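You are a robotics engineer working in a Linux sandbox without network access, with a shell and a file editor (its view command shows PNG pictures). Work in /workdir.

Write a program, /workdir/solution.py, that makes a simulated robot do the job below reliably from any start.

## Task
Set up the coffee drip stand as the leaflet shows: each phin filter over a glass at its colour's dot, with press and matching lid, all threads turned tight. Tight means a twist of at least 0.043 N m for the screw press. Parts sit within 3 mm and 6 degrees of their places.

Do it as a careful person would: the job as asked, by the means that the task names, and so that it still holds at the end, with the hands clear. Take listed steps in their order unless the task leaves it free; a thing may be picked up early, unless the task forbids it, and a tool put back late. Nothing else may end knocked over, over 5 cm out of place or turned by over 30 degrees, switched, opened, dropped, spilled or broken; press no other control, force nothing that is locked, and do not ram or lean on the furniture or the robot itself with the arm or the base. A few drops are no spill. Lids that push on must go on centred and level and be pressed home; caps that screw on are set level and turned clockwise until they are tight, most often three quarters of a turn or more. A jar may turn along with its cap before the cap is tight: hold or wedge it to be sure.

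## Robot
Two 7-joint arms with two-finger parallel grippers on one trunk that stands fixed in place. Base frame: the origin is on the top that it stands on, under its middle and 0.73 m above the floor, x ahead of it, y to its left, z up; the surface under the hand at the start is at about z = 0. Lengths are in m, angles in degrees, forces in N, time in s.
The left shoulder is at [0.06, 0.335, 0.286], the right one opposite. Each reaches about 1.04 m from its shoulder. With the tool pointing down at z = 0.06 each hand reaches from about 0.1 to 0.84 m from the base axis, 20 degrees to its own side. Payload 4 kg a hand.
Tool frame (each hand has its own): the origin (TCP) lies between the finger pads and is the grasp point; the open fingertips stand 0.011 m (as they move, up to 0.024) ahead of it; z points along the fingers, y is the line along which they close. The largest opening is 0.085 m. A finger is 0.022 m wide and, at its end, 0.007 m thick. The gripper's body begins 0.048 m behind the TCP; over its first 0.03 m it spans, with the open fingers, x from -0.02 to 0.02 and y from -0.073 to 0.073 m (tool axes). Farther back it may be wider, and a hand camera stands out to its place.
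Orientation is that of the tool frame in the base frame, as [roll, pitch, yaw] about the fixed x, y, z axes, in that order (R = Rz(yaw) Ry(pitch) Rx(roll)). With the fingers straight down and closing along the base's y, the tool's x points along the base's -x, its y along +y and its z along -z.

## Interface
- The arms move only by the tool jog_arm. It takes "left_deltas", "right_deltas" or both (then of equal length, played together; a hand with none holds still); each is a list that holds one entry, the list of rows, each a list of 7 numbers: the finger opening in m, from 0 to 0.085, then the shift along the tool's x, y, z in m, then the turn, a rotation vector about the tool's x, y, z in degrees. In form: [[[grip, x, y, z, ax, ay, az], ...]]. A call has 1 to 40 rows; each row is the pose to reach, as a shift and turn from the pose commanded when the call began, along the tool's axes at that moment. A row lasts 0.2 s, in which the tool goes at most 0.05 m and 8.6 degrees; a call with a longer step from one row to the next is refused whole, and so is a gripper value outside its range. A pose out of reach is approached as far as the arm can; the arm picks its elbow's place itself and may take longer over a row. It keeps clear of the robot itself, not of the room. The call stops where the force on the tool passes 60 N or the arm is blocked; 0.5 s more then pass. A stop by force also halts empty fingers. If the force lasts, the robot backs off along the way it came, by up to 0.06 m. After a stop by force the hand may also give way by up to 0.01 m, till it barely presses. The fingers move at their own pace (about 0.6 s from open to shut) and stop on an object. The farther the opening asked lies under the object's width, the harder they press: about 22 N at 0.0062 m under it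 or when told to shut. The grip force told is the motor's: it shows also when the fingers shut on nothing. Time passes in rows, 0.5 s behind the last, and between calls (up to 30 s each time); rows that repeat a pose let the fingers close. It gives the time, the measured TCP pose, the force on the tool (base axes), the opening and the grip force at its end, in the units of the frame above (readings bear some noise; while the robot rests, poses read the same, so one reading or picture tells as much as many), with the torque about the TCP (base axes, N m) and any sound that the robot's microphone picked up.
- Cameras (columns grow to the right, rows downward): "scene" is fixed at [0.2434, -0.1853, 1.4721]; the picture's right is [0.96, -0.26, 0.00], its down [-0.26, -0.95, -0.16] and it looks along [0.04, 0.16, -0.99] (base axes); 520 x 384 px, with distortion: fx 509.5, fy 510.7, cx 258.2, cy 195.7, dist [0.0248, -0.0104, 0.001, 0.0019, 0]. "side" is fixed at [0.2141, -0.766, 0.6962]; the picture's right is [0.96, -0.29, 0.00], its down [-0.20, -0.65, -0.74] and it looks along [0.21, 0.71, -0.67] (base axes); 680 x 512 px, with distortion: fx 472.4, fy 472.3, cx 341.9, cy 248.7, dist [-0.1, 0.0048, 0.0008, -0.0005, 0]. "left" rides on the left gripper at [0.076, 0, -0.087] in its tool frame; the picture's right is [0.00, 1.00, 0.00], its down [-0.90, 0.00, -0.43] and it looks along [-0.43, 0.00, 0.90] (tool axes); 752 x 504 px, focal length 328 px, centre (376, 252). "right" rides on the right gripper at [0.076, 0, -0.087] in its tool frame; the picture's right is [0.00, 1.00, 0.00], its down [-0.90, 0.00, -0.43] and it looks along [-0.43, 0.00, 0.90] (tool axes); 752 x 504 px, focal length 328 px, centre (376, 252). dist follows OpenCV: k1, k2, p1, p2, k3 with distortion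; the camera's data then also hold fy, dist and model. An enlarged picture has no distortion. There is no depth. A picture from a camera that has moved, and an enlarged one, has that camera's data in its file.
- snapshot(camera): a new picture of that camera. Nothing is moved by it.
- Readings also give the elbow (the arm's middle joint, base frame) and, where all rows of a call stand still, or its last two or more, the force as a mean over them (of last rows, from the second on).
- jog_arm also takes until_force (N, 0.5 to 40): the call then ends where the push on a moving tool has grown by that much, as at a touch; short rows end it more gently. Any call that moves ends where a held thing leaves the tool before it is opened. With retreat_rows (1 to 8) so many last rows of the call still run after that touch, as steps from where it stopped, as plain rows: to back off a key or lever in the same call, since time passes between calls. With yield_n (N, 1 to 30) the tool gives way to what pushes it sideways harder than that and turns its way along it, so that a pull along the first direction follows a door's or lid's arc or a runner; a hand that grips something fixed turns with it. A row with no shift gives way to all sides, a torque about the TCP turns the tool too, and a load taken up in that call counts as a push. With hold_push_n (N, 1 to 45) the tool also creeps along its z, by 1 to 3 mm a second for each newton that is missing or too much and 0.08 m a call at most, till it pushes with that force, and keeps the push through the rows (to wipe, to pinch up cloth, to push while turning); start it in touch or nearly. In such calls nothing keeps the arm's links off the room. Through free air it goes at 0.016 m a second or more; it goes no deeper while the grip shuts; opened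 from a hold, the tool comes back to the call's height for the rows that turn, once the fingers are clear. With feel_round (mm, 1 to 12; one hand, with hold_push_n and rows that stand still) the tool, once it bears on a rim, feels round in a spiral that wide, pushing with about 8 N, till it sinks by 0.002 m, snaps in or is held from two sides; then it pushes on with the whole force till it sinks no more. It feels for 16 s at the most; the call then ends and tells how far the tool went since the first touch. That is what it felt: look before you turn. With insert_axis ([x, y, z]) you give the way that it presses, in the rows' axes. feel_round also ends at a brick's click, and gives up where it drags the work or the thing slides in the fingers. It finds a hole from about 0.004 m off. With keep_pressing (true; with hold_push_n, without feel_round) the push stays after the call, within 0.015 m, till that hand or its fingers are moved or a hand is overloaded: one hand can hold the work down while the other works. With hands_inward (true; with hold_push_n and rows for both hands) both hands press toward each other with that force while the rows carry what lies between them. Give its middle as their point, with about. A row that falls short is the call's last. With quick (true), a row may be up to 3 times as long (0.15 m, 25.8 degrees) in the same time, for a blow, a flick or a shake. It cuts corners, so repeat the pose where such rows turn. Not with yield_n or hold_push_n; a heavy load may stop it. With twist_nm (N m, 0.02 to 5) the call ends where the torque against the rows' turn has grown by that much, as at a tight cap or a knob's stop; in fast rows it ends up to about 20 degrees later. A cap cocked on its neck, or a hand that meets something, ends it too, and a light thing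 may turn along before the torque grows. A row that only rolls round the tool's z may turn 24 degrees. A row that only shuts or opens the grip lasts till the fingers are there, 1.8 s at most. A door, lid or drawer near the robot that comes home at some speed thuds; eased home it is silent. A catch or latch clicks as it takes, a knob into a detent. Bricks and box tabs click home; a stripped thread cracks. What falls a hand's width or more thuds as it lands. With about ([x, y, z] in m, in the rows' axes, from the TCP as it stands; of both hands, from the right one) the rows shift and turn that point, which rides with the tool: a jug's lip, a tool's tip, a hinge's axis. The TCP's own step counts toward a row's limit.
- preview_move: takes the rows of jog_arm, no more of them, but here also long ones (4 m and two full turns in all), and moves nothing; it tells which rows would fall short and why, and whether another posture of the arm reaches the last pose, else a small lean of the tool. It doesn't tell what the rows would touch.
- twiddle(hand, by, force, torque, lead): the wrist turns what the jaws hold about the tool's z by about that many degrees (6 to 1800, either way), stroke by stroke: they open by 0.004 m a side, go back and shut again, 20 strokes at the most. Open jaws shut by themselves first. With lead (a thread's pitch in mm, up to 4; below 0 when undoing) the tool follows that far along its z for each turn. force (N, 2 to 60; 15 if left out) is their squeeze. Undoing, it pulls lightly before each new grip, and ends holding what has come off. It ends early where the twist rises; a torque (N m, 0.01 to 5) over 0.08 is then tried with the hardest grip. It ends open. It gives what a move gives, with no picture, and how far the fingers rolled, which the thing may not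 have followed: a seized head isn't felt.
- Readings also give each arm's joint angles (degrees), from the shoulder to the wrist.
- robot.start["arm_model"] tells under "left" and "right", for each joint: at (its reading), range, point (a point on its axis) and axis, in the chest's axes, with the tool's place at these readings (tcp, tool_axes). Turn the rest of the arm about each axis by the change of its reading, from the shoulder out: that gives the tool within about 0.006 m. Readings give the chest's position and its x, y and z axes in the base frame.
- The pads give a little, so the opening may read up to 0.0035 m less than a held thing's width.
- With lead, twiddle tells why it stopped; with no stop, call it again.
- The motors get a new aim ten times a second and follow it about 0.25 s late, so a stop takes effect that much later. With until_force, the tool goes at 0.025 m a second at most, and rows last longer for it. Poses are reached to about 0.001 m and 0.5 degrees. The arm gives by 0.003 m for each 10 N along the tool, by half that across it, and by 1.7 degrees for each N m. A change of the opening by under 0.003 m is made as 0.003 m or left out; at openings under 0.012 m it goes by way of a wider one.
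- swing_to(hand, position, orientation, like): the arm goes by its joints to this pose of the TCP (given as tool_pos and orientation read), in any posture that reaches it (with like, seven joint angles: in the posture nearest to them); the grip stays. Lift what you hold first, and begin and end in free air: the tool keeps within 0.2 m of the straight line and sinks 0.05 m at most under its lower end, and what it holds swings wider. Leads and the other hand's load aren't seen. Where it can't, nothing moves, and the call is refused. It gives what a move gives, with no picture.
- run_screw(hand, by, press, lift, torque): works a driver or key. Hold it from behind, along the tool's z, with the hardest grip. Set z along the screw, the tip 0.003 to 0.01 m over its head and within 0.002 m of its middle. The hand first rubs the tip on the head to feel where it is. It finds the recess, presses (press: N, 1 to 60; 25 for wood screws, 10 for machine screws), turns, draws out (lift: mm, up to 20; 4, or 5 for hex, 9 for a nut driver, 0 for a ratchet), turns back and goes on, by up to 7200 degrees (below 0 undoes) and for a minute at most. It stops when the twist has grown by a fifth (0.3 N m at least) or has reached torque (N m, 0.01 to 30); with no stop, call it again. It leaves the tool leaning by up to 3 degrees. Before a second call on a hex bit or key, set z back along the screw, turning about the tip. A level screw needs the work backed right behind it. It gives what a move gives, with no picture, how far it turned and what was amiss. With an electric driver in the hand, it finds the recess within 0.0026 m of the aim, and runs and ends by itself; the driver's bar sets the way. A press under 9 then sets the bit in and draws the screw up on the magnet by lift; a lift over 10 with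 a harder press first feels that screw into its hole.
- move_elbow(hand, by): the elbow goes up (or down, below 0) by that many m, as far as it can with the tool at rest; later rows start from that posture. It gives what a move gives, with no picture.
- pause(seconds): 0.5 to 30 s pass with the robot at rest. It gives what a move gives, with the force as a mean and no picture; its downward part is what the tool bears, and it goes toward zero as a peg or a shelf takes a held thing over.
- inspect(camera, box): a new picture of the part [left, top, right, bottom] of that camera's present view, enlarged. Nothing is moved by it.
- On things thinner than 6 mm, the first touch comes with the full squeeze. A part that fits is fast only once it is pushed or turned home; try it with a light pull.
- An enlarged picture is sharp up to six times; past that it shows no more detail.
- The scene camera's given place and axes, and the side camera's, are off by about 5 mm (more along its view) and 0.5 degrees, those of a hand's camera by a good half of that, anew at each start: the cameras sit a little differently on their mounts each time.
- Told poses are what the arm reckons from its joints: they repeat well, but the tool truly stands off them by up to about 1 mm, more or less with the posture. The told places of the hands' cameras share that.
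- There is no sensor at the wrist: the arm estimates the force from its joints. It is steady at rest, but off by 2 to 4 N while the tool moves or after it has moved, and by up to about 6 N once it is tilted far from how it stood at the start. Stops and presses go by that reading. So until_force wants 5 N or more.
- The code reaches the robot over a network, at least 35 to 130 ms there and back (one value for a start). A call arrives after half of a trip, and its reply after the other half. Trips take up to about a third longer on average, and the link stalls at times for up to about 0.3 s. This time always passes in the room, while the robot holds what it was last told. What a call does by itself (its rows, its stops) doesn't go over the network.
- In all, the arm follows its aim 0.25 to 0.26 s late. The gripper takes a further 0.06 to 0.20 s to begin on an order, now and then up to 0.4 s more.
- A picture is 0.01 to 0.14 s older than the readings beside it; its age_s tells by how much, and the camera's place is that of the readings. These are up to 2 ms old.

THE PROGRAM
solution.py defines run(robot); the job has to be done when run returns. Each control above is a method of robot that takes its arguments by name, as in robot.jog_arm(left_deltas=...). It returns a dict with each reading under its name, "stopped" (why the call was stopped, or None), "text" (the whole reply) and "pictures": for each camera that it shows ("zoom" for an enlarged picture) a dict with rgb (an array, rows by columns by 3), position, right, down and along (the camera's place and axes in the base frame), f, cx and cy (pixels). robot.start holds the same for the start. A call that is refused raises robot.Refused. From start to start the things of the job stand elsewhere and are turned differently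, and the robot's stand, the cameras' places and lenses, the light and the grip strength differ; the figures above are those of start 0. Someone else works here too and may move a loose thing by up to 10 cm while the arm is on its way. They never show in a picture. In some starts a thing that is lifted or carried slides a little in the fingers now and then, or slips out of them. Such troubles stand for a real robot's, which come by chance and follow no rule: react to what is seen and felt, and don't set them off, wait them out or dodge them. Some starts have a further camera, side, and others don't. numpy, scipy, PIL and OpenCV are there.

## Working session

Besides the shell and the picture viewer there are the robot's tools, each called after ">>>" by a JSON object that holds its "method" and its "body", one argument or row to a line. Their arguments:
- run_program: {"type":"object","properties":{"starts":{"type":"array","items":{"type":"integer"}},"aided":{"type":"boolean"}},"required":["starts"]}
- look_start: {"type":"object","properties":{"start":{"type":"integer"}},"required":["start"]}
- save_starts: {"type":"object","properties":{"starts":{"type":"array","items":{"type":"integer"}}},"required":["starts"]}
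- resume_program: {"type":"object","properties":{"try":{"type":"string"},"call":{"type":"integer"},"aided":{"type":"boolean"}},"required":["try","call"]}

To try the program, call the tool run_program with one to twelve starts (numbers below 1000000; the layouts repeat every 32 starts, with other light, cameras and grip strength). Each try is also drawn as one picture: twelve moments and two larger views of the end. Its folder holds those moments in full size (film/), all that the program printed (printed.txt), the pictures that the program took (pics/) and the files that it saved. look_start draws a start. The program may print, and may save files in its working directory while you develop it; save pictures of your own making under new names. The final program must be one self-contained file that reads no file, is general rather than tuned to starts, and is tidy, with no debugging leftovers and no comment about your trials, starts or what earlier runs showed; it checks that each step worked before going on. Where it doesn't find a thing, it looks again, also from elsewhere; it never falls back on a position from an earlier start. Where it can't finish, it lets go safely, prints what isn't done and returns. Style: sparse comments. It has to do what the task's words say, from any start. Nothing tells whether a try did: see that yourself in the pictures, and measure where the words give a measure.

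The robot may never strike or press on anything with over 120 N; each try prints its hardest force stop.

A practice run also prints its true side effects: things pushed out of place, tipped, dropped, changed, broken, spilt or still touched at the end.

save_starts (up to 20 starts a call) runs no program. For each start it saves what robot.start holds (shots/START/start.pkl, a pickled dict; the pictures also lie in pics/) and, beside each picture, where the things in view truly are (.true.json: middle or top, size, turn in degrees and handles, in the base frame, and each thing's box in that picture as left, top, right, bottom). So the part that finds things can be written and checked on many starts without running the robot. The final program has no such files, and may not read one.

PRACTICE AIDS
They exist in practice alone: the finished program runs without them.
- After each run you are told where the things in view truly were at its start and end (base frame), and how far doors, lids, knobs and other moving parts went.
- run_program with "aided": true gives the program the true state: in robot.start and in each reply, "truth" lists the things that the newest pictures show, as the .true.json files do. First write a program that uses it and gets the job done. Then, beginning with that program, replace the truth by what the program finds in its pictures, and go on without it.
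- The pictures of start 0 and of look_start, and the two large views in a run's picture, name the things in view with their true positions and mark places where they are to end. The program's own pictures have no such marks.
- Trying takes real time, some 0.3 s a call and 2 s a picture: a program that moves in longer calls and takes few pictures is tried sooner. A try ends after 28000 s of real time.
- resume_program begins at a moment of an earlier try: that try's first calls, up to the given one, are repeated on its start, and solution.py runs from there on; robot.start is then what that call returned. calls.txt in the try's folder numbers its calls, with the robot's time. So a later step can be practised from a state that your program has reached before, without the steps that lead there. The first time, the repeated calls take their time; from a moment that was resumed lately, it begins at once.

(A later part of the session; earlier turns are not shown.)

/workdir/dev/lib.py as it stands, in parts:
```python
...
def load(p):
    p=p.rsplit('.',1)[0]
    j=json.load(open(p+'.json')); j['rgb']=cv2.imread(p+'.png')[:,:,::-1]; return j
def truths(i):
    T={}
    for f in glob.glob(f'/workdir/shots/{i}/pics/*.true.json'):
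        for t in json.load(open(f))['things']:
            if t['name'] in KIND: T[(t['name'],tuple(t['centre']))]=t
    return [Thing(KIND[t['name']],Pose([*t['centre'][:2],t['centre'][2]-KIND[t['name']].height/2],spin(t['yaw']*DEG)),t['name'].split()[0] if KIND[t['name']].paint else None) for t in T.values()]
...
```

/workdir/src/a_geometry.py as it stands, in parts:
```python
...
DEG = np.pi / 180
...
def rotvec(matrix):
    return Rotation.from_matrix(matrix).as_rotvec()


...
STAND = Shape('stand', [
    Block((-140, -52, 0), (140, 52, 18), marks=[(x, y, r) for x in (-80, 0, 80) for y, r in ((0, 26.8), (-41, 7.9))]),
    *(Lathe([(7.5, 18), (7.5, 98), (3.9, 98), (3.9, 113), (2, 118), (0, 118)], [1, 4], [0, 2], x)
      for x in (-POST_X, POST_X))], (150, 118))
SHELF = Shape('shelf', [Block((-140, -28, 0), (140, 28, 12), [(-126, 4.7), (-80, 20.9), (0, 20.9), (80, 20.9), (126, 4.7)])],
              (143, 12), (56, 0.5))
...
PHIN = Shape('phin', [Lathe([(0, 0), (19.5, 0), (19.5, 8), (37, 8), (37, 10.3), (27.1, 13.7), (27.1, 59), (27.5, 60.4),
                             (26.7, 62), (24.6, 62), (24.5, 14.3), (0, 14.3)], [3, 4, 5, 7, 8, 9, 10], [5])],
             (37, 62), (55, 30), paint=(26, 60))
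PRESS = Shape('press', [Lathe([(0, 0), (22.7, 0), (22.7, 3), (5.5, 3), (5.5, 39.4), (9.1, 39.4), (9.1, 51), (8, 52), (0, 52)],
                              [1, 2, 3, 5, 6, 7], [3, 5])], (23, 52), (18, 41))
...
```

```bash
cd /workdir; cat src/y_res.py; echo ------; cat src/z_exp1.py; echo ------; cat src/z_exp3.py; echo -----; cat src/z_exp4.py; echo -----; cat dev/build.py; echo ----; cat dev/lib.py; echo ----; cat dev/t8.py; cat dev/mont.py; ls runs; ls runs/015_start1 runs/015_start1/*|head -60
```

```text
import pickle
np.set_printoptions(precision=2, suppress=True, linewidth=200)
SH={s.name:s for s in (STAND,SHELF,GLASS,PHIN,PRESS,LID)}
def restore(robot,state):
    if 'arm_model' not in robot.start:
        robot.start['arm_model']=ARM
    job=Job(robot)
    job.things=[Thing(SH[n],Pose(p,R),c) for n,c,p,R in state['things']]
    job.stand=job.things[0]
    for h,(p,R,g,l,held) in zip(job.hands,state['hands']):
        h.mount=Pose(p,R);h.grip=g
        if l: h.load=job.things[l];h.held=Pose(*held)
    return job
def truth(robot,hand='right',names=('press','red phin','shelf','stand')):
    r=robot.snapshot(camera=hand)
    for t in r['truth']:
        if any(t['name'].endswith(n) for n in names) and t['centre'][2]>0.055:
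            print('      ',t['name'],np.array(t['centre'])*1000,t['yaw'],t['foot_top_z'],{k:v for k,v in t.items() if k not in('name','centre','yaw','foot_top_z','box','size')})
------

import pickle
np.set_printoptions(precision=2, suppress=True, linewidth=200)
KIND={'drip stand':STAND,'filter shelf':SHELF,'drip glass':GLASS,'screw press':PRESS}
for c in HUES: KIND[c+' phin']=PHIN;KIND[c+' phin lid']=LID
def save(job,name):
    pickle.dump(dict(things=[(t.shape.name,t.colour,t.pose.p,t.pose.R) for t in job.things],
        hands=[(h.mount.p,h.mount.R,h.grip,h.load and job.things.index(h.load),h.held and (h.held.p,h.held.R)) for h in job.hands]),open(name+'.pkl','wb'))
def run(robot):
    job=Job(robot)
    for t in robot.start['truth']:
        if t['name'] in KIND:
            sh=KIND[t['name']]
            job.things.append(Thing(sh,Pose([*t['centre'][:2],t['foot_top_z'][0]],spin(t['yaw']*DEG)),t['name'].split()[0] if sh.paint else None))
    print([str(t) for t in job.things])
    of=lambda sh:[t for t in job.things if t.shape is sh]
    job.stand=stand=of(STAND)[0]; shelf=of(SHELF)[0]
    for hand in job.left,job.right:
        views=job.calibrate(job.use(hand))
        for k in (1,2,3,4,5): q=fit(views[:k],stand,freedom(3,0.3,0,2),12*MM,mount=hand.mount)
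        q=fit(views,stand,freedom(3,0.01,0,2),2*MM,mount=hand.mount)
        print(hand.name,q,hand.mount.p/MM,rotvec(hand.mount.R)/DEG,stand.pose.p/MM,rotvec(stand.pose.R)/DEG)
        for v in views:
            t=Thing(STAND,stand.pose); q=fit([v],t,freedom(3,3,0,2),2*MM); print('   ',round(q,2),(t.pose.p-stand.pose.p)/MM,rotvec(t.pose.R@stand.pose.R.T)/DEG)
        job.overview(hand,0.32,hand.side*0.33)
    for g,x in zip(of(GLASS),(-PITCH,0,PITCH)): job.bring(g,stand,x)
    job.bring(shelf,stand,0)
    phins={t.colour:t for t in of(PHIN)}
    for c,x in zip(('gold','red','blue'),(-PITCH,0,PITCH)):
        job.bring(phins[c],shelf,shelf.pose.to_local(stand.pose.to_world((x,0,0)))[0].round(2))
    job.bring(of(PRESS)[1],phins['red'],0)
    save(job,'state')
------
def run(robot):
    job=restore(robot,STATE); h=job.right
    phin=[t for t in job.things if str(t)=='red phin'][0]
    def rel(): return phin.pose.to_local((h.pose@h.held).p)/MM
    def tr():
        T=robot.snapshot(camera='right')['truth']
        a=[t for t in T if t['name']=='red phin'][0]; b=[t for t in T if t['name']=='screw press' and t['centre'][2]>0.1][0]
        print('     phin',a['centre'],a['yaw'],a['tilt'],'press',b['centre'],b['yaw'],b['foot_top_z'],'REL',(b['yaw']-a['yaw'])%360)
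        return b['foot_top_z'][0]
    h.load=None
    def show(r):
        h.note(r)
        print(r['t'],rel(),h.force,h.torque,h.opening,r['right_grasp_force'],round(h.joints[6]/DEG),[l[:150] for l in r['text'].split('\n') if not l.startswith(('left','right','chest','t:'))])
    def rows(rs,**kw): show(robot.jog_arm(right_deltas=[rs],**kw))
    tr()
    base=h.pose
    for d,by,tq,f in ((4,15,0.06,22),(4,15,0.06,22),(4,30,0.06,22),(4,30,0.06,22),(4,30,0.05,22),(4,30,0.08,22),(0,30,0.06,22),(4,30,0.06,15),(4,30,0.06,30),(4,30,0.1,22)):
        d*=MM
        print('push',d/MM,by,tq,f)
        rows([[0,0,0,d,0,0,0]]*3)
        show(robot.twiddle(hand='right',by=by,force=f,torque=tq,lead=0.8))
        tr()
        h.grip=0.025
        h.jog([base.raised(0.001)]); h.jog([base])
        rows([[0,0,0,0,0,0,0]])
-----

np.set_printoptions(precision=2, suppress=True, linewidth=200)
def park(job,h):
    if h.pose.p[2]<0.31: h.move(h.pose.raised(0.32-h.pose.p[2]))
    place=Pose((0.3,h.side*0.5,0.32),FLIP); b=h.bearing(place)/DEG
    r=h.note(h.robot.swing_to(hand=h.name,position=place.p.tolist(),orientation=[180,0,b],like=[-h.side*b,0,0,110,0,70,0]))
    print(h.name,r['t'],r['stopped'],h.joints/DEG,h.pose.p)
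def shot(h,x,y,z,yaw):
    h.move(Pose((x,y,z),pointing_down(yaw*DEG))); h.look(); print(h.name,x,y,z,yaw,h.joints/DEG)
def run(robot):
    job=Job(robot); R,L=job.hands
    print(R.joints/DEG,R.pose.p,L.joints/DEG,L.pose.p)
    park(job,L); park(job,R)
    shot(R,0.38,-0.38,0.31,180)
    shot(R,0.38,-0.22,0.31,180)
    shot(R,0.33,-0.26,0.31,270)
    shot(R,0.33,0.02,0.31,180)
    shot(R,0.3,0.12,0.31,270)
    park(job,R)
    shot(L,0.4,0.44,0.31,180)
    shot(L,0.4,0.3,0.31,180)
    shot(L,0.35,0.33,0.31,90)
-----
import sys,pickle,numpy as np
# build.py driver [state.pkl]
src=''.join(open(f'/workdir/src/{n}.py').read() for n in('a_geometry','b_vision','c_hand','d_job'))
if len(sys.argv)>2:
    st=pickle.load(open(sys.argv[2],'rb'))
    def plain(x):
        if isinstance(x,np.ndarray): return x.tolist()
        if isinstance(x,dict): return {k:plain(v) for k,v in x.items()}
        if isinstance(x,(list,tuple)): return [plain(v) for v in x]
        if isinstance(x,np.generic): return x.item()
        return x
    s0=pickle.load(open('/workdir/shots/0/start.pkl','rb'))
    src+=f'\nSTATE={plain(st)!r}\nARM={plain(s0["arm_model"])!r}\n'+open('/workdir/src/y_res.py').read()
if sys.argv[1]!='-': src+=open(f'/workdir/src/{sys.argv[1]}.py').read()
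open('/workdir/solution.py','w').write(src)
----
import sys,json,pickle,time
exec(open('/workdir/src/a_geometry.py').read()+open('/workdir/src/b_vision.py').read())
def mkview(pic,mount=None,width=0.085):
    u,_,vt=np.linalg.svd(np.array([pic['right'],pic['down'],pic['along']]).T)
    tool=Pose(pic['position'],u@vt)@CAMERA.inv()
    return View(pic,mount or Pose(),Thing(gripper(width),tool))
def draw(v,things,im=None,sc=1,others=(),col=(0,255,0),label=None):
    if im is None: im=cv2.resize(np.clip(v.rgb[:,:,::-1],0,255).astype(np.uint8),None,fx=sc,fy=sc,interpolation=cv2.INTER_CUBIC)
    for k,t in enumerate(things):
        P,_=t.edges(v.pose.p,[o for o in [v.fingers,*others] if o is not t])
        for u in (v.project(P)+0.5)*sc-0.5:
            if np.abs(u).max()<1e4: cv2.circle(im,tuple(np.round(u*16).astype(int)),12,col,-1,cv2.LINE_AA,4)
        if label: cv2.putText(im,label[k],tuple(np.clip(v.project(t.middle)*sc,-1e4,1e4).astype(int)),0,0.5,(255,0,255),1)
    return im
def montage(path,ims,cols):
    H=max(i.shape[0] for i in ims);W=max(i.shape[1] for i in ims)
    M=np.zeros(((len(ims)+cols-1)//cols*H,cols*W,3),np.uint8)
    for k,im in enumerate(ims): M[k//cols*H:k//cols*H+im.shape[0],k%cols*W:k%cols*W+im.shape[1]]=im
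    cv2.imwrite(path,M)
import glob
KIND={'drip stand':STAND,'filter shelf':SHELF,'drip glass':GLASS,'screw press':PRESS}
for c in HUES: KIND[c+' phin']=PHIN;KIND[c+' phin lid']=LID
def load(p):
    p=p.rsplit('.',1)[0]
    j=json.load(open(p+'.json')); j['rgb']=cv2.imread(p+'.png')[:,:,::-1]; return j
def truths(i):
    T={}
    for f in glob.glob(f'/workdir/shots/{i}/pics/*.true.json'):
        for t in json.load(open(f))['things']:
            if t['name'] in KIND: T[(t['name'],tuple(t['centre']))]=t
    return [Thing(KIND[t['name']],Pose([*t['centre'][:2],t['centre'][2]-KIND[t['name']].height/2],spin(t['yaw']*DEG)),t['name'].split()[0] if KIND[t['name']].paint else None) for t in T.values()]
np.set_printoptions(precision=2, suppress=True, linewidth=200)
----
from lib import *
for i in map(int,sys.argv[1:]):
    fs=sorted(f for f in glob.glob(f'runs/015_start{i}/pics/*.png') if '000_' not in f)
    T=truths(i); mr,ml=Pose(),Pose()
    R=[mkview(load(f),mr) for f in fs[:5]]; L=[mkview(load(f),ml) for f in fs[5:]]
    t0=time.time(); F=detect(R[3:4],STAND); st=[t for t in T if t.shape is STAND][0]
    0 and print(i,'stand',[(round(q,2),(t.pose.p-st.pose.p)/MM,round(rotvec(t.pose.R@st.pose.R.T)[2]/DEG)) for q,t in F[:2]],round(time.time()-t0,1))
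    for k in range(2): fit(R[3:],Thing(STAND,st.pose),freedom(0.3,0.1,0,0.3),12*MM,mount=mr)
    for v in R: v.pose=v.told@mr
    for k in range(2):
        for t in T:
            if t.shape is PHIN: fit(L,Thing(PHIN,t.pose),freedom(0.3,0.1,0,0.3),8*MM,mount=ml)
    for name,V in(('R',R[1:3]),):
        known=[st]
        for sh in (SHELF,GLASS,PRESS):
            t0=time.time();F=detect(V,sh,known);out=[]
            for q,t in F:
                d=min([np.linalg.norm(x.middle-t.middle) for x in T if x.shape is sh and x.colour==t.colour]+[9])
                out.append(f"*{q:.2f}/{d/MM:.0f}" if d<0.02 else f"{q:.2f}"+(str((t.pose.p/MM).astype(int)) if q>0.5 else ''))
                if d<0.02 and q>0.5: known.append(t)
            print('  ',name,sh.name,' '.join(out[:6]),f'({time.time()-t0:.1f}s)')
import sys,cv2,numpy as np
# mont.py out cols scale files...
out,cols,sc=sys.argv[1],int(sys.argv[2]),float(sys.argv[3])
ims=[]
for f in sys.argv[4:]:
    im=cv2.imread(f); im=cv2.resize(im,None,fx=sc,fy=sc,interpolation=cv2.INTER_AREA)
    cv2.putText(im,f.split('/')[-1][:-4],(3,14),0,0.5,(255,0,255),1); ims.append(im)
H=max(i.shape[0] for i in ims);W=max(i.shape[1] for i in ims)
rows=(len(ims)+cols-1)//cols
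M=np.zeros((rows*H,cols*W,3),np.uint8)
for k,im in enumerate(ims): M[k//cols*H:k//cols*H+im.shape[0],k%cols*W:k%cols*W+im.shape[1]]=im
cv2.imwrite(out,M)
003_start0
004_start0
005_start0
006_start0
007_start0
007_start3
008_start0
009_start0
010_start0
011_start0
012_start0
013_start0
014_start0
015_start1
015_start10
015_start11
015_start12
015_start2
015_start3
015_start4
015_start5
015_start6
015_start7
015_start8
015_start9
runs/015_start1/calls.txt
runs/015_start1/film.png
runs/015_start1/printed.txt
runs/015_start1/solution.py

runs/015_start1:
calls.txt
film
film.png
pics
printed.txt
solution.py

runs/015_start1/film:
00_0s.png
01_8s.png
02_8s.png
03_16s.png
04_22s.png
05_22s.png
06_28s.png
07_28s.png
08_35s.png
09_40s.png
10_40s.png
11_40s.png

runs/015_start1/pics:
000_left.json
000_left.png
000_right.json
000_right.png
000_scene.json
000_scene.png
000_side.json
000_side.png
007_right.json
007_right.png
009_right.json
009_right.png
012_right.json
012_right.png
014_right.json
014_right.png
017_right.json
017_right.png
021_left.json
021_left.png
023_left.json
023_left.png
025_left.json
025_left.png
```

View /workdir/start0/pics/000_side.png

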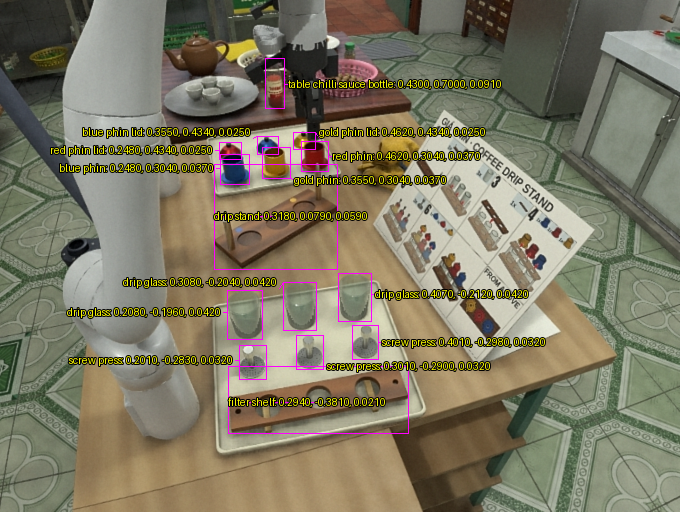

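View /workdir/start0/pics/000_scene.png

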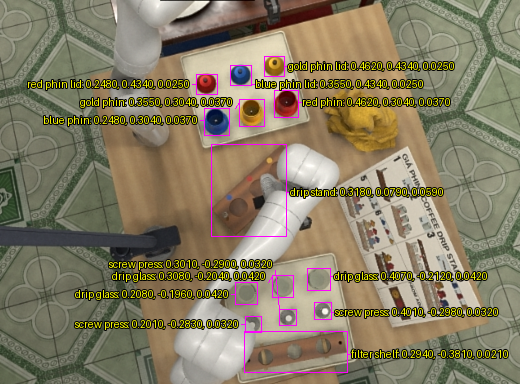

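```bash
cd /workdir; cat runs/012_start0/printed.txt | cut -c1-220; tail -32 runs/012_start0/solution.py; cat runs/008_start0/printed.txt | cut -c1-230 | head -70
```

```text
True [-0.32 -0.65 28.92] [ 1.1 -2.   0.7] [0.34 0.29 0.22]
     phin [0.319, 0.08, 0.131] -107.0 0 press [0.319, 0.081, 0.155] -48.0 [0.129, 0.181]
240.1 [-1.26 -1.41 28.03] [ 3.  -2.9  6.1] [0.39 0.43 0.1 ] 0.0175 -111 []
245.6 [-0.67 -0.57 29.05] [ 2.  -1.9  1. ] [0.35 0.26 0.07] 0.0257 77 []
     phin [0.319, 0.08, 0.131] -108.0 0 press [0.319, 0.08, 0.154] 153.0 [0.128, 0.18]
252.0 [ 0.38 -2.05 26.71] [ 0.6 -3.1  5.4] [0.27 0.16 0.14] 0.0179 -116 []
256.9 [ 0.07 -1.8  27.6 ] [ 0.8 -1.8 -0.8] [0.25 0.3  0.1 ] 0.025 78 []
     phin [0.319, 0.081, 0.131] -109.0 0 press [0.319, 0.081, 0.154] -126.0 [0.128, 0.18]
263.6 [ 0.05 -1.35 27.01] [ 0.1 -3.4  4.9] [0.37 0.36 0.23] 0.0179 -116 []
268.6 [-0.2   0.03 28.32] [ 1.9 -1.4 -1.2] [0.3  0.25 0.07] 0.025 78 []
     phin [0.318, 0.081, 0.131] -110.0 0 press [0.318, 0.081, 0.153] -46.0 [0.127, 0.179]
275.1 [ 0.78 -2.23 25.6 ] [ 1.2 -2.3  4.3] [0.48 0.23 0.05] 0.0172 -116 []
280.1 [ 0.17 -1.74 26.6 ] [ 0.7 -2.7 -0.5] [0.44 0.21 0.18] 0.0257 78 []
     phin [0.318, 0.081, 0.131] -111.0 0 press [0.318, 0.081, 0.153] 34.0 [0.127, 0.179]
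286.6 [ 1.26 -1.13 26.11] [ 1.2 -1.3  4.3] [ 0.14  0.15 -0.07] 0.0175 -116 []
291.6 [ 0.48 -0.74 26.81] [ 1.9 -1.5 -2. ] [ 0.17  0.24 -0.02] 0.0246 78 []
     phin [0.318, 0.081, 0.131] -112.0 0 press [0.318, 0.081, 0.152] 115.0 [0.126, 0.178]
297.9 [ 0.03 -1.79 24.91] [ 0.7 -3.   5.1] [0.38 0.17 0.18] 0.0179 -116 []
302.9 [ 0.95 -0.53 25.91] [ 1.6 -1.4 -0.6] [0.26 0.27 0.09] 0.025 78 []
     phin [0.317, 0.081, 0.131] -113.0 0 press [0.317, 0.081, 0.151] -165.0 [0.125, 0.177]
309.2 [-0.16 -2.14 23.6 ] [ 1.  -0.5  4.4] [-0.05  0.15  0.08] 0.0175 -116 []
314.1 [ 0.3  -0.73 25.21] [ 1.3 -1.6  0.2] [0.4  0.34 0.09] 0.0257 78 []
     phin [0.318, 0.08, 0.131] -113.0 0 press [0.318, 0.08, 0.151] -85.0 [0.125, 0.177]
320.5 [ 0.12 -2.22 23.9 ] [ 0.5 -3.8  8.3] [ 0.36  0.21 -0.02] 0.0175 -115 []
325.4 [-0.25 -1.06 24.21] [ 0.2 -1.9 -0.7] [ 0.34 -0.02  0.28] 0.0257 76 []
     phin [0.319, 0.081, 0.131] -115.0 0 press [0.319, 0.081, 0.15] -2.0 [0.124, 0.176]
331.8 [ 0.62 -1.61 24.11] [-1.4 -5.1  5.8] [0.22 0.08 0.04] 0.0179 -116 []
337.1 [-0.19 -1.03 25.01] [ 2.  -1.  -0.7] [0.15 0.33 0.09] 0.025 77 []
     phin [0.318, 0.082, 0.131] 21.0 0 press [0.318, 0.082, 0.15] 81.0 [0.124, 0.176]
343.5 [ 0.61 -1.47 23.01] [ 0.2 -5.6  4. ] [ 0.48 -0.01  0.14] 0.0179 -115 []
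348.4 [ 0.82 -0.66 23.41] [ 1.1 -2.1 -0.5] [0.35 0.25 0.17] 0.025 75 []
     phin [0.318, 0.081, 0.131] 102.0 0 press [0.318, 0.081, 0.15] 161.0 [0.124, 0.176]
354.7 [ 0.43 -1.82 23.71] [ 1.3 -3.5  7.2] [0.27 0.19 0.1 ] 0.0175 -114 []
359.6 [ 0.11 -1.27 24.31] [ 2.2 -2.7  0.7] [0.39 0.36 0.09] 0.0257 78 []
     phin [0.318, 0.081, 0.131] -175.0 0 press [0.318, 0.081, 0.15] -115.0 [0.124, 0.176]
366.0 [ 0.45 -1.44 22.91] [ 0.2 -5.   5.2] [ 0.38 -0.07  0.15] 0.0175 -115 []
370.9 [ 0.56 -1.77 23.41] [ 0.4 -1.7  0.4] [0.29 0.04 0.13] 0.0257 75 []
     phin [0.318, 0.081, 0.131] -88.0 0 press [0.318, 0.081, 0.15] -28.0 [0.124, 0.176]
377.4 [ 0.26 -1.37 23.21] [-0.4 -3.7  6.3] [0.28 0.05 0.07] 0.0175 -114 []
382.5 [ 0.24  0.16 23.72] [-0.2 -0.7 -0.5] [0.   0.07 0.21] 0.0257 78 []
     phin [0.318, 0.081, 0.131] 2.0 0 press [0.318, 0.081, 0.15] 61.0 [0.124, 0.176]
388.9 [ 0.7  -2.19 23.1 ] [ 0.3 -3.   3.4] [ 0.35  0.26 -0.03] 0.0172 -116 []
393.9 [ 0.64 -0.85 24.51] [ 1.6 -1.6 -0.1] [0.32 0.2  0.18] 0.0257 76 []
     phin [0.318, 0.081, 0.131] 92.0 0 press [0.318, 0.081, 0.15] 152.0 [0.124, 0.176]
400.4 [ 0.33 -2.3  22.3 ] [ 0.7 -4.3  3.3] [0.48 0.27 0.14] 0.0175 -114 []
405.5 [ 0.3  -0.84 24.21] [ 1.2 -0.5  0.1] [-0.09  0.22 -0.03] 0.0257 76 []
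     phin [0.318, 0.081, 0.131] -178.0 0 press [0.318, 0.081, 0.15] -118.0 [0.124, 0.176]
412.1 [ 0.73 -2.06 22.11] [ 0.8 -4.   5.3] [0.36 0.59 0.08] 0.0172 -116 []
417.0 [ 0.07 -1.02 23.41] [ 1.2 -2.6 -0.7] [0.26 0.2  0.04] 0.0257 76 []
     phin [0.318, 0.081, 0.131] -86.0 0 press [0.318, 0.081, 0.15] -27.0 [0.124, 0.176]
423.6 [ 0.08 -2.21 22.6 ] [ 0.2 -2.7  2.7] [ 0.36  0.   -0.02] 0.0172 -114 []
428.4 [ 0.35 -0.77 24.01] [ 0.5 -3.3  0.4] [0.39 0.11 0.07] 0.0257 76 []
     phin [0.318, 0.081, 0.131] 2.0 0 press [0.318, 0.081, 0.15] 62.0 [0.124, 0.176]
435.0 [ 0.71 -2.24 22.6 ] [-0.1 -3.   6.2] [0.19 0.   0.17] 0.0172 -116 []
440.1 [ 0.79 -1.6  23.2 ] [ 1.  -1.4 -0.1] [0.19 0.24 0.18] 0.0257 77 []
     phin [0.318, 0.081, 0.131] 93.0 0 press [0.318, 0.081, 0.15] 152.0 [0.124, 0.176]
446.5 [-0.24 -1.16 23.31] [-1.9 -3.6  4.9] [0.29 0.06 0.13] 0.0172 -114 []
451.4 [-0.24  0.11 24.22] [ 1.6 -1.6 -0.2] [ 0.14  0.3  -0.01] 0.0257 77 []
     phin [0.318, 0.081, 0.131] -178.0 0 press [0.318, 0.081, 0.15] -118.0 [0.124, 0.176]
458.2 [ 0.62 -2.55 23.  ] [-0.1 -2.6  4.3] [0.27 0.31 0.06] 0.0172 -116 []
463.1 [ 0.61 -1.03 23.91] [ 0.3 -2.7 -1.4] [ 0.4   0.07 -0.08] 0.0257 76 []
     phin [0.318, 0.081, 0.131] -87.0 0 press [0.318, 0.081, 0.15] -28.0 [0.124, 0.176]
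469.7 [ 0.4 -2.2 23.1] [ 0.1 -2.6  5.4] [0.05 0.14 0.19] 0.0175 -114 []
474.5 [ 0.4  -1.1  24.11] [-0.6 -1.7 -1. ] [0.29 0.12 0.1 ] 0.0257 76 []
     phin [0.318, 0.081, 0.131] 2.0 0 press [0.318, 0.081, 0.15] 62.0 [0.124, 0.176]
480.9 [ 0.65 -1.64 22.91] [-1.  -2.8  5. ] [0.48 0.13 0.01] 0.0172 -116 []
485.9 [ 0.87 -1.34 23.71] [ 2.  -2.2 -0.4] [0.34 0.2  0.03] 0.0257 76 []
     phin [0.318, 0.081, 0.131] 93.0 0 press [0.318, 0.081, 0.15] 152.0 [0.124, 0.176]
492.3 [-0.46 -1.35 23.41] [ 0.4 -1.2  6.3] [0.35 0.26 0.17] 0.0172 -115 []
497.2 [-0.68 -0.05 24.21] [-0.4 -0.5 -0.3] [ 0.06  0.03 -0.01] 0.0257 77 []
     phin [0.319, 0.081, 0.131] -178.0 0 press [0.319, 0.081, 0.15] -118.0 [0.124, 0.176]
503.6 [ 0.7  -2.19 22.8 ] [-0.9 -4.9  5.5] [0.35 0.02 0.09] 0.0172 -116 []
508.5 [ 0.32 -2.28 23.8 ] [ 1.5 -2.1 -0.3] [0.26 0.31 0.04] 0.0257 76 []
     phin [0.319, 0.081, 0.131] -87.0 0 press [0.319, 0.081, 0.15] -27.0 [0.124, 0.176]
515.1 [ 0.62 -0.73 23.41] [ 1.2 -2.   5.5] [0.09 0.33 0.13] 0.0172 -114 []
520.0 [ 1.03 -0.05 23.41] [ 0.6 -2.  -0.7] [0.28 0.22 0.08] 0.0257 77 []
     phin [0.318, 0.081, 0.131] 2.0 0 press [0.318, 0.081, 0.15] 62.0 [0.124, 0.176]
526.4 [-0.01 -2.   23.2 ] [ 0.7 -0.5  4.7] [0.12 0.04 0.05] 0.0172 -116 []
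531.3 [ 0.16 -0.93 25.01] [ 0.6 -1.3 -0.7] [0.24 0.08 0.06] 0.0257 77 []
     phin [0.317, 0.08, 0.131] 93.0 0 press [0.317, 0.08, 0.15] 153.0 [0.124, 0.176]
537.7 [-0.54 -1.69 22.41] [ 0.6 -2.6  6.2] [0.21 0.22 0.11] 0.0172 -114 []
542.6 [ 0.24 -0.91 23.01] [-0.1 -0.3 -1.3] [-0.05  0.04 -0.05] 0.0257 77 []
     phin [0.318, 0.08, 0.131] -177.0 0 press [0.318, 0.08, 0.15] -117.0 [0.124, 0.176]
549.0 [ 0.46 -2.37 23.01] [ 0.3 -2.2  4.1] [ 0.29 -0.06  0.07] 0.0175 -116 []
553.9 [-0.16 -1.49 24.71] [ 1.3 -2.  -1.3] [0.38 0.22 0.03] 0.0257 76 []
     phin [0.318, 0.081, 0.131] -88.0 0 press [0.318, 0.081, 0.15] -28.0 [0.124, 0.176]
560.5 [ 0.76 -1.37 22.41] [-0.6 -3.1  4.2] [ 0.12  0.13 -0.04] 0.0175 -115 []
565.4 [ 0.19 -0.2  23.31] [ 0.4 -0.8 -0.9] [-0.01 -0.07 -0.02] 0.0257 77 []
     phin [0.318, 0.081, 0.131] 1.0 0 press [0.318, 0.081, 0.15] 61.0 [0.124, 0.176]
572.0 [ 1.26 -1.55 23.1 ] [ 0.7 -3.2  5.1] [0.17 0.16 0.01] 0.0172 -116 []
576.9 [ 0.76 -1.19 24.2 ] [ 0.7 -2.6 -0.7] [0.29 0.13 0.14] 0.0257 76 []
     phin [0.317, 0.081, 0.131] 94.0 0 press [0.317, 0.081, 0.15] 153.0 [0.124, 0.176]
        if l: h.load=job.things[l];h.held=Pose(*held)
    return job
def truth(robot,hand='right',names=('press','red phin','shelf','stand')):
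    r=robot.snapshot(camera=hand)
    for t in r['truth']:
        if any(t['name'].endswith(n) for n in names) and t['centre'][2]>0.055:
            print('      ',t['name'],np.array(t['centre'])*1000,t['yaw'],t['foot_top_z'],{k:v for k,v in t.items() if k not in('name','centre','yaw','foot_top_z','box','size')})
def run(robot):
    job=restore(robot,STATE); h=job.right
    phin=[t for t in job.things if str(t)=='red phin'][0]
    press=h.load
    def rel(): return phin.pose.to_local((h.pose@h.held).p)/MM
    t=h.feel(h.pose.raised(-0.05),1.5*MM,6); print(t,rel(),h.force,h.torque)
    def tr():
        T=robot.snapshot(camera='right')['truth']
        a=[t for t in T if t['name']=='red phin'][0]; b=[t for t in T if t['name']=='screw press' and t['centre'][2]>0.1][0]
        print('     phin',a['centre'],a['yaw'],a['tilt'],'press',b['centre'],b['yaw'],b['foot_top_z'])
        return b['foot_top_z'][0]
    z0=tr(); base=h.pose; h.load=None
    def rows(rs,**kw):
        r=h.note(robot.jog_arm(right_deltas=[rs],**kw))
        print(r['t'],rel(),h.force,h.torque,h.opening,round(h.joints[6]/DEG),[l[:90] for l in r['text'].split('\n') if not l.startswith(('left','right','chest','t:'))])
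    z=z0
    for k in range(30):
        by=160 if k==0 else 280
        n=int(np.ceil(by/24))
        rows([[0,0,0,0.003,0,0,0]]+[[0,0,0,0.003+0.0006*j/n,0,0,by*j/n] for j in range(1,n+1)])
        rows([[0,0,0,-0.0036,0,0,0],[0.025,0,0,-0.0036,0,0,0]]+[[0.025,0,0,-0.0036,0,0,-280*j/12] for j in range(1,13)])
        z=tr()
        h.grip=0.025
        h.jog([Pose((*base.p[:2],base.p[2]+max(z-z0,-0.011)),turn(swing(h.pose.axis,-UP))@h.pose.R)])
        h.set_grip(0)
['stand', 'shelf', 'glass', 'gold phin', 'gold lid', 'glass', 'red phin', 'red lid', 'glass', 'blue phin', 'blue lid', 'press', 'press', 'press']
left 0.9406202 [-2.74 -1.32  0.94] [ 0.3  -0.1   0.26] [318.47  79.79  -0.14] [   0.     -0.   -152.18]
    0.92 [0.45 0.36 0.85] [ 0.  0. -0.]
    0.99 [-0.56  0.07  0.12] [-0.   -0.   -0.03]
    0.98 [ 0.2  -0.23  0.05] [-0.   -0.   -0.05]
    0.99 [ 0.27 -0.08 -0.08] [0.   0.   0.05]
    0.95 [-0.45  0.16  0.49] [ 0.   -0.    0.05]
right 0.9217762 [-4.82 -3.1   4.58] [ 0.23 -0.68  0.07] [317.55  78.98  -0.13] [   0.     -0.   -152.19]
    0.98 [0.12 0.2  0.47] [-0.   -0.    0.04]
    0.88 [-0.17  0.23  0.26] [ 0.   -0.    0.04]
    0.87 [ 0.04 -0.26 -0.2 ] [-0.   -0.   -0.08]
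    0.96 [-0.17  0.01 -0.07] [0.   0.   0.02]
    0.97 [0.48 0.   0.51] [0.   0.   0.01]
pick glass right 0.85489905 [ 0.21 -0.2   0.01] 0.3650888780762029 [ 98.2  13.6  67.9 137.3 -15.6  46.7  22.4]
  down False [-0.46 -0.    0.35] [ 1.1 -1.5 -0.1]
  shut 0.0558 [-0.1 -1.4  0.4]
place glass 0.94 0.86 held [ 7.46  1.37 59.78] change [-0.78  1.05  0.2 ] [ 0.05 -0.32 -0.01] support [-0.69 -0.94 -0.85] [ 74.5  56.9  49.5  71.6 -42.4  78.    3.6]
  above [ 0.1  -0.04  7.53] [ 1.2 -1.5 -1.2]
  down True [-0.    0.46 -0.27] [ 0.8 -2.3 -0.4]
  after 0.97 0.73 [-80.32  -0.5   13.29] 0.25601630983330037
pick glass right 0.89773256 [ 0.31 -0.2   0.01] 0.15454173026072757 [ 77.7  18.5  64.1 131.1 -24.3  43.7  29.8]
  down False [-0.47  0.81 -0.05] [ 0.7 -1.2 -0.1]
  shut 0.0573 [ 0.  -0.7 -0.1]
place glass 0.91 0.82 held [-0.71  0.46 60.01] change [-0.48 -0.21  0.13] [0.2  0.07 0.  ] support [ 0.58 -0.52  0.11] [ 85.6  43.7  45.   97.5 -36.5  54.6  31.3]
  above [ 0.07 -0.02  6.49] [-0.6 -3.2 -0.6]
  down True [ 0.17 -0.02  0.09] [ 1.6 -2.4  0.6]
  after 0.96 0.83 [-0.11  0.13 13.53] 0.2795646434811228
pick glass right 0.89397746 [ 0.41 -0.21  0.01] 0.18308607892233736 [ 59.9  29.   57.7 116.9 -31.5  51.5  41.4]
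  down False [-0.42 -1.1   0.36] [ 1.5 -3.2  0.8]
  shut 0.0573 [ 1.6 -2.6 -0.8]
place glass 0.92 0.88 held [ 0.23 -0.29 59.62] change [-0.61  0.76 -1.06] [ 0.59  0.03 -0.  ] support [ 0.16 -0.52  0.43] [ 93.7  36.5  44.8 111.2 -34.8  46.7  28.3]
  above [-0.17  0.22  7.92] [ 1.5 -1.9 -2. ]
  down True [ 0.03 -0.68  0.52] [ 0.1 -1.7  1.8]
  after 0.96 0.69 [80.34  0.55 13.35] 0.3073573091134219
pick shelf right 0.9423973 [ 0.29 -0.38  0.01] 0.4041491212961419 [ 33.6  29.   60.2 135.  -33.1  42.6  48. ]
  down False [ 0.04  0.16 -0.32] [ 1.9 -1.8 -0.3]
  shut 0.0562 [ 1.1 -1.1  1.2]
place shelf 0.98 0.24 held [ 0.32  1.23 20.69] change [-0.22  1.03 -0.27] [-0.09 -0.07  0.11] support [-0.49 -0.01 -0.11] [ 83.9  44.8  52.   85.4 -36.6  75.7   1.7]
  above [ 0.76 -0.54 22.7 ] [ 1.8 -1.5 -1.2]
  down True [-0.24  0.26 -0.3 ] [ 1.3 -1.7 -0.2]
  after 0.98 0.96 [ 0.5   0.02 97.15] 0.35073188117691634
pick gold phin left 0.83976185 [0.36 0.3  0.01] 0.2075190913379275 [-15.6  16.7 -25.1 127.6  11.6  37.8 -17.8]
  down False [-0.08 -0.47 -0.5 ] [ 0.9 -0.3  0.2]
  shut 0.055 [0.7 1.  0. ]
place gold phin 0.84 0.92 held [ 0.01 -0.39 49.21] change [-0.25 -0.41  0.34] [ 0.17 -0.02  0.  ] support [1.01 2.1  0.44] [  5.3  25.4 -37.8 107.7  18.8  53.3 -19.8]
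  above [-0.18  0.1  11.63] [ 2.   1.3 -2.4]
  down True [ 0.52  0.2  -0.47] [1.  0.1 2. ]
  after 0.85 0.85 [-80.98   0.09   3.37] 0.24244186608647825
pick red phin left 0.84218097 [0.46 0.3  0.01] 0.27452208284873547 [-14.5  28.4 -24.8 108.5  15.8  46.7 -18.5]
  down False [-0.02  0.19 -0.32] [2.4 1.  0.8]
  shut 0.055 [2.3 1.9 1.3]
place red phin 0.85 0.87 held [-0.11 -0.15 49.54] change [-0.26 -0.3  -0.01] [ 0.09 -0.04  0.  ] support [ 0.56 -0.17  0.16] [ 14.2  21.7 -38.2 112.8  16.5  51.2 -43.6]
  above [ 0.65 -0.27 11.71] [ 1.  -0.4 -0.2]
  down True [ 0.55 -0.37 -0.99] [ 1.3 -0.3  0. ]
  after 0.85 0.93 [-1.45  0.62  3.72] 0.31015918756871586
pick blue phin left 0.82383424 [0.25 0.3  0.01] 0.3222877293386223 [-15.1  16.6 -30.2 132.2  11.   49.4  -8.5]
  down False [ 0.08 -0.25  0.13] [1.1 0.2 0.3]
  shut 0.0538 [1.2 0.2 0.5]
place blue phin 0.83 0.86 held [10.62 -0.04 48.24] change [-0.93  0.28  0.03] [-0.14 -0.04  0.04] support [1.12 0.59 0.08] [ 30.3  32.9 -52.  106.4  33.7  71.3  10. ]
  above [-0.22 -0.42 10.85] [1.1 0.3 1.2]
  down True [-0.32 -0.92  0.05] [1.6 0.7 1.5]
  after 0.89 0.57 [80.37  0.09  3.8 ] 0.09806391189375148
pick press right 0.8869253 [ 0.3  -0.29  0.01] 0.185597703893413 [ 64.   17.3  67.8 138.3 -26.3  38.3  35. ]
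  down False [-0.25 -0.59  0.42] [ 0.1 -2.7 -0.8]
  shut 0.0175 [ 0.8 -2.5 -0.3]
place press 0.86 0.76 held [-0.59 -0.26 65.18] change [-0.69  0.22 -0.3 ] [1.15 0.03 0.01] support [-0.52 -1.21 -0.02] [ 83.6  30.1  41.9  85.1 -20.9  72.   18.6]
  above [ 0.31  0.48 34.52] [ 0.2 -1.6 -0.2]
```

```bash
cd /workdir; cat runs/014_start0/printed.txt | cut -c1-330; echo; cat runs/013_start0/printed.txt | cut -c1-300 | head -50
```

```text
     phin [0.319, 0.081, 0.131] -115.0 0 press [0.319, 0.081, 0.15] -2.0 [0.124, 0.176] REL 113.0
push 4.0 15 0.06 22
328.6 [ 1.51 -1.01 24.51] [ 0.7 -4.1  5.9] [0.24 0.18 0.13] 0.0179 21.7 75 []
333.8 [ 0.47 -0.52 24.71] [ 1.1 -1.8 -0.2] [0.32 0.1  0.  ] 0.0277 0.1 65 ['fingers rolled: 15.0', 'strokes: 1']
     phin [0.319, 0.08, 0.131] -117.0 0 press [0.319, 0.08, 0.15] -17.0 [0.124, 0.176] REL 100.0
337.1 [ 1.56 -1.21 24.41] [ 1.1 -3.6 -1. ] [0.45 0.39 0.08] 0.0172 21.5 77 []
push 4.0 15 0.06 22
338.3 [ 1.58 -1.31 24.31] [ 1.  -4.4  4.5] [0.38 0.43 0.07] 0.0172 21.6 77 []
343.2 [ 1.43 -0.79 24.31] [ 0.1 -2.4 -0.2] [0.39 0.09 0.06] 0.0265 0.1 66 ['fingers rolled: 15.0', 'strokes: 1']
     phin [0.319, 0.081, 0.131] -120.0 0 press [0.319, 0.081, 0.15] -32.0 [0.124, 0.176] REL 88.0
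346.0 [ 1.54 -1.75 25.3 ] [ 1.8 -0.9 -0.9] [0.17 0.44 0.14] 0.0179 22.4 76 []
push 4.0 30 0.06 22
347.2 [ 1.53 -1.75 25.21] [ 1.2 -3.4  7.2] [0.21 0.34 0.15] 0.0179 21.4 76 []
352.1 [ 1.39 -0.65 25.21] [-0.7 -1.7 -1. ] [ 0.06 -0.18  0.02] 0.0277 0.0 53 ['fingers rolled: 30.0', 'strokes: 1']
     phin [0.318, 0.08, 0.131] -145.0 0 press [0.318, 0.08, 0.15] -62.0 [0.124, 0.176] REL 83.0
Traceback (most recent call last):
  File "solution.py", line 742, in run
    h.jog([base.raised(0.001)]); h.jog([base])
    ~~~~~^^^^^^^^^^^^^^^^^^^^^^
  File "solution.py", line 489, in jog
    stopped = self.note(self.robot.jog_arm(**self.rows(poses[i:i + 40]), **options))['stopped']
                        ~~~~~~~~~~~~~~~~~~^^^^^^^^^^^^^^^^^^^^^^^^^^^^^^^^^^^^^^^^^
Refused: row 1 steps farther than a row can; nothing moved

     phin [0.319, 0.081, 0.131] -115.0 0 press [0.319, 0.081, 0.15] -2.0 [0.124, 0.176] REL 113.0
push 0.5
328.6 [ 1.42 -1.05 24.61] [ 1.  -3.   0.9] [0.32 0.15 0.13] 0.0179 21.7 75 []
332.1 [ 1.51 -0.58 24.51] [ 1.3 -0.8 -0.6] [0.28 0.24 0.04] 0.0179 21.5 22 []
     phin [0.318, 0.08, 0.131] -134.0 0 press [0.318, 0.08, 0.15] -61.0 [0.124, 0.176] REL 73.0
334.1 [ 1.17 -0.75 24.71] [ 1.6 -2.2 -0.9] [0.36 0.24 0.05] 0.025 0.0 35 []
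335.0 [ 1.4  -0.86 24.31] [ 1.  -2.2 -1.2] [0.39 0.2  0.04] 0.0175 22.1 35 []
push 1.5
336.2 [ 1.35 -0.88 24.21] [ 0.7 -2.7  1.3] [0.41 0.17 0.03] 0.0175 21.5 35 []
337.8 [ 1.13 -0.69 24.01] [ 0.6 -2.   3.3] [0.3  0.14 0.  ] 0.0175 21.6 18 []
     phin [0.319, 0.08, 0.131] -151.0 0 press [0.319, 0.08, 0.15] -81.0 [0.124, 0.176] REL 70.0
339.4 [ 1.13 -0.67 24.91] [ 0.9 -1.2  0. ] [0.18 0.37 0.08] 0.0257 0.1 31 []
340.3 [ 1.25 -0.74 24.51] [ 1.3 -1.5 -0.3] [0.26 0.36 0.12] 0.0175 21.9 31 []
push 3.0
341.5 [ 1.27 -0.76 24.41] [ 0.8 -2.8  5.5] [0.19 0.34 0.12] 0.0175 22.0 31 []
343.1 [ 1.88 -0.94 24.31] [ 0.  -3.9  6.3] [0.37 0.16 0.19] 0.0175 21.1 13 []
     phin [0.318, 0.08, 0.131] -161.0 0 press [0.318, 0.08, 0.15] -101.0 [0.124, 0.176] REL 60.0
344.7 [ 1.16 -0.76 23.91] [ 0.9 -2.9  0.4] [0.34 0.29 0.05] 0.0257 0.0 30 []
345.9 [ 1.6  -0.84 24.81] [ 0.2 -2.9  1.1] [0.33 0.21 0.26] 0.0179 22.2 30 []
push 4.5
347.1 [ 1.57 -0.96 24.71] [-0.1 -4.6 10.5] [0.22 0.22 0.26] 0.0179 21.5 30 []
348.8 [ 1.47 -1.32 23.91] [ 0.9 -2.7  6.6] [0.19 0.3  0.15] 0.0175 22.1 12 []
     phin [0.318, 0.081, 0.131] -169.0 0 press [0.318, 0.081, 0.15] -110.0 [0.124, 0.176] REL 59.0
350.4 [ 1.2  -0.8  24.31] [ 0.5 -1.5 -0.8] [0.13 0.22 0.25] 0.0257 0.0 30 []
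351.4 [ 1.17 -0.71 24.31] [ 0.2 -1.9 -0.6] [0.17 0.17 0.26] 0.0175 21.4 30 []
push 6.0
352.6 [ 1.17 -0.93 24.21] [-0.3 -3.8 10.6] [0.07 0.2  0.26] 0.0175 21.8 30 []
354.2 [ 1.59 -1.55 23.81] [ 2.3 -1.9 10.8] [0.25 0.35 0.2 ] 0.0179 21.5 11 []
     phin [0.318, 0.081, 0.131] 172.0 0 press [0.318, 0.081, 0.15] -128.0 [0.124, 0.176] REL 60.0
355.9 [ 1.05 -1.16 24.51] [ 0.4 -1.8  0. ] [0.39 0.14 0.01] 0.025 0.2 29 []
356.9 [ 1.32 -0.87 24.11] [-0.7 -1.7 -0.6] [0.3  0.06 0.05] 0.0179 21.5 29 []
push 8.0
358.1 [ 1.55 -1.12 24.01] [-1.1 -3.8 12.3] [0.18 0.08 0.03] 0.0179 22.4 29 []
359.7 [ 1.73 -1.97 22.1 ] [ 1.4 -2.3 11.8] [0.33 0.3  0.21] 0.0175 21.8 10 []
     phin [0.318, 0.081, 0.131] 165.0 0 press [0.318, 0.081, 0.15] -135.0 [0.124, 0.176] REL 60.0
361.3 [ 1.08 -0.38 24.81] [ 0.2 -2.7  0.5] [0.44 0.03 0.11] 0.0257 0.0 28 []
362.5 [ 1.25 -1.27 24.81] [ 1.8 -2.1  0.4] [ 0.29  0.3  -0.02] 0.0179 21.8 28 []
push 10.0
363.7 [ 1.14 -1.57 24.01] [ 1.3 -4.2 17.1] [0.42 0.25 0.15] 0.0179 22.2 28 []
365.2 [ 1.45 -1.79 20.61] [ 0.8 -2.  10.6] [0.17 0.16 0.08] 0.0172 21.7 10 []
     phin [0.319, 0.081, 0.131] 164.0 0 press [0.319, 0.081, 0.15] -137.0 [0.124, 0.176] REL 59.0
366.9 [ 1.49 -0.97 24.01] [-0.5 -3.3  0.6] [ 0.55 -0.17  0.09] 0.0257 0.1 27 []
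368.0 [ 1.59 -0.94 23.91] [-0.7 -3.5  0.9] [ 0.52 -0.12  0.1 ] 0.0179 21.7 27 []
push 13.0
369.2 [ 1.56 -1.62 21.41] [-0.5 -6.1 17.9] [0.53 0.09 0.05] 0.0179 22.1 27 []
370.8 [ 1.42 -1.99 17.9 ] [ 0.  -2.3 10.5] [ 0.28 -0.12  0.27] 0.0172 21.5 8 []
     phin [0.319, 0.08, 0.131] 163.0 0 press [0.319, 0.08, 0.15] -137.0 [0.124, 0.176] REL 60.0
372.4 [ 1.6  -0.92 24.61] [ 0.3 -2.9 -0.1] [0.51 0.13 0.15] 0.0254 0.1 27 []
373.6 [ 1.38 -0.81 24.51] [ 0.2 -3.4 -0.2] [0.55 0.13 0.14] 0.0179 21.8 27 []
push 16.0
```

```bash
cd /workdir; cat > dev/t10.py <<'E'
from lib import *
import os
for i in sorted(map(int,os.listdir('shots'))):
    T=truths(i)
    s=[t for t in T if t.shape is STAND]
    f=lambda sh:' '.join(f'({t.pose.p[0]:.2f},{t.pose.p[1]:.2f},{t.pose.p[2]*1000:.0f})' for t in T if t.shape is sh)
    print(i,f(STAND),round(rotvec(s[0].pose.R)[2]/DEG) if s else '', 'sh',f(SHELF),'pr',f(PRESS),'ph',f(PHIN))
E
python3 dev/t10.py; python3 -c "
import json;j=json.load(open('/workdir/shots/1/pics/000_scene.true.json'));print(j.keys());print([t for t in j['things']][:3])"
```

```text
0 (0.32,0.08,-0) -152 sh (0.29,-0.38,15) pr (0.20,-0.28,6) (0.30,-0.29,6) (0.40,-0.30,6) ph (0.35,0.30,6) (0.46,0.30,6) (0.25,0.30,6)
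1 (0.27,0.10,-0) -114 sh (0.31,-0.34,15) pr (0.21,-0.26,6) (0.31,-0.25,6) (0.41,-0.25,6) ph (0.30,0.35,6) (0.41,0.33,6) (0.20,0.35,6)
2 (0.27,0.07,-0) -166 sh (0.28,-0.37,15) pr (0.20,-0.25,6) (0.30,-0.25,6) (0.40,-0.25,6) ph (0.30,0.34,6) (0.43,0.37,6) (0.19,0.34,6)
3 (0.24,0.10,-0) -169 sh (0.34,-0.42,15) pr (0.24,-0.29,6) (0.34,-0.29,6) (0.44,-0.29,6) ph (0.38,0.29,6) (0.48,0.28,6) (0.27,0.30,6)
4 (0.29,0.09,-0) 38 sh (0.30,-0.34,15) pr (0.19,-0.25,6) (0.29,-0.25,6) (0.39,-0.24,6) ph (0.32,0.34,6) (0.43,0.34,6) (0.21,0.33,6)
5 (0.29,0.08,-0) -25 sh (0.31,-0.39,13) pr (0.20,-0.24,6) (0.30,-0.24,6) (0.41,-0.24,6) ph (0.34,0.32,6) (0.45,0.31,6) (0.23,0.30,6)
6 (0.33,0.14,-0) -167 sh (0.32,-0.43,14) pr (0.25,-0.29,6) (0.35,-0.29,6) (0.45,-0.29,6) ph (0.35,0.30,6) (0.49,0.30,6) (0.25,0.30,6)
7 (0.27,0.07,-0) 122 sh (0.37,-0.37,15) pr (0.26,-0.29,6) (0.35,-0.29,6) (0.46,-0.29,6) ph (0.35,0.30,6) (0.49,0.27,6) (0.25,0.30,6)
8 (0.27,0.10,-0) -105 sh (0.30,-0.34,15) pr (0.20,-0.25,6) (0.29,-0.24,6) (0.40,-0.24,6) ph (0.30,0.35,6) (0.44,0.25,0) (0.20,0.35,6)
9 (0.36,0.06,-0) 170 sh (0.30,-0.41,15) pr (0.22,-0.31,6) (0.32,-0.31,6) (0.42,-0.30,6) ph (0.35,0.30,6) (0.49,0.31,6) (0.25,0.30,6)
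10 (0.20,0.20,-0) 176 sh (0.34,-0.38,15) pr (0.20,-0.24,6) (0.30,-0.24,6) (0.41,-0.24,6) ph (0.30,0.35,6) (0.45,0.24,0) (0.20,0.35,6)
11 (0.31,0.07,-0) -13 sh (0.35,-0.40,13) pr (0.20,-0.24,6) (0.30,-0.24,6) (0.41,-0.24,6) ph (0.30,0.35,6) (0.44,0.37,6) (0.20,0.35,6)
12 (0.34,0.06,-0) 172 sh (0.35,-0.41,15) pr (0.26,-0.28,6) (0.36,-0.28,6) (0.46,-0.29,6) ph (0.37,0.28,6) (0.48,0.27,6) (0.26,0.29,6)
13 (0.35,0.09,-0) -30 sh (0.35,-0.34,15) pr (0.25,-0.26,6) (0.35,-0.25,6) (0.45,-0.25,6) ph (0.37,0.33,6) (0.50,0.30,6) (0.26,0.34,6)
14 (0.29,0.11,-0) -133 sh (0.29,-0.36,15) pr (0.20,-0.24,6) (0.30,-0.24,6) (0.40,-0.23,6) ph (0.30,0.35,6) (0.44,0.34,6) (0.20,0.35,6)
15 (0.24,0.08,-0) -110 sh (0.29,-0.34,15) pr (0.19,-0.25,6) (0.29,-0.25,6) (0.39,-0.25,6) ph (0.30,0.35,6) (0.41,0.35,6) (0.20,0.35,6)
16 (0.25,0.05,-0) -108 sh (0.29,-0.42,15) pr (0.26,-0.29,6) (0.35,-0.29,6) (0.46,-0.29,6) ph (0.35,0.30,6) (0.46,0.30,6) (0.25,0.30,6)
17 (0.35,0.08,-0) -170 sh (0.31,-0.39,15) pr (0.22,-0.29,6) (0.32,-0.29,6) (0.42,-0.30,6) ph (0.36,0.30,6) (0.47,0.30,6) (0.26,0.30,6)
18 (0.20,0.10,-0) -42 sh (0.30,-0.33,15) pr (0.20,-0.24,6) (0.30,-0.24,6) (0.40,-0.24,6) ph (0.30,0.35,6) (0.42,0.38,6) (0.20,0.35,6)
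19 (0.27,0.10,-0) -29 sh (0.29,-0.36,15) pr (0.20,-0.24,6) (0.30,-0.24,6) (0.41,-0.24,6) ph (0.30,0.35,6) (0.43,0.35,6) (0.20,0.35,6)
20 (0.32,0.07,-0) -14 sh (0.30,-0.38,15) pr (0.23,-0.28,6) (0.33,-0.29,6) (0.43,-0.30,6) ph (0.35,0.28,6) (0.46,0.26,6) (0.24,0.27,6)
21 (0.21,0.12,-0) 137 sh (0.26,-0.35,15) pr (0.20,-0.25,6) (0.30,-0.25,6) (0.40,-0.25,6) ph (0.30,0.35,6) (0.44,0.39,6) (0.20,0.35,6)
dict_keys(['time_s', 'things'])
[{'name': 'drip stand', 'centre': [0.271, 0.1, 0.059], 'size': [0.28, 0.104, 0.118], 'yaw': -114.0, 'tilt': 0, 'foot_top_z': [0.0, 0.118], 'box': [247, 184, 315, 250]}, {'name': 'filter shelf', 'centre': [0.309, -0.345, 0.021], 'size': [0.28, 0.056, 0.012], 'yaw': 1.0, 'tilt': 0, 'foot_top_z': [0.015, 0.027], 'box': [87, 156, 123, 254]}, {'name': 'drip glass', 'centre': [0.205, -0.17, 0.042], 'size': [0.058, 0.058, 0.072], 'yaw': -89.0, 'tilt': 0, 'foot_top_z': [0.006, 0.078], 'box': [159, 160, 182, 186]}]
```

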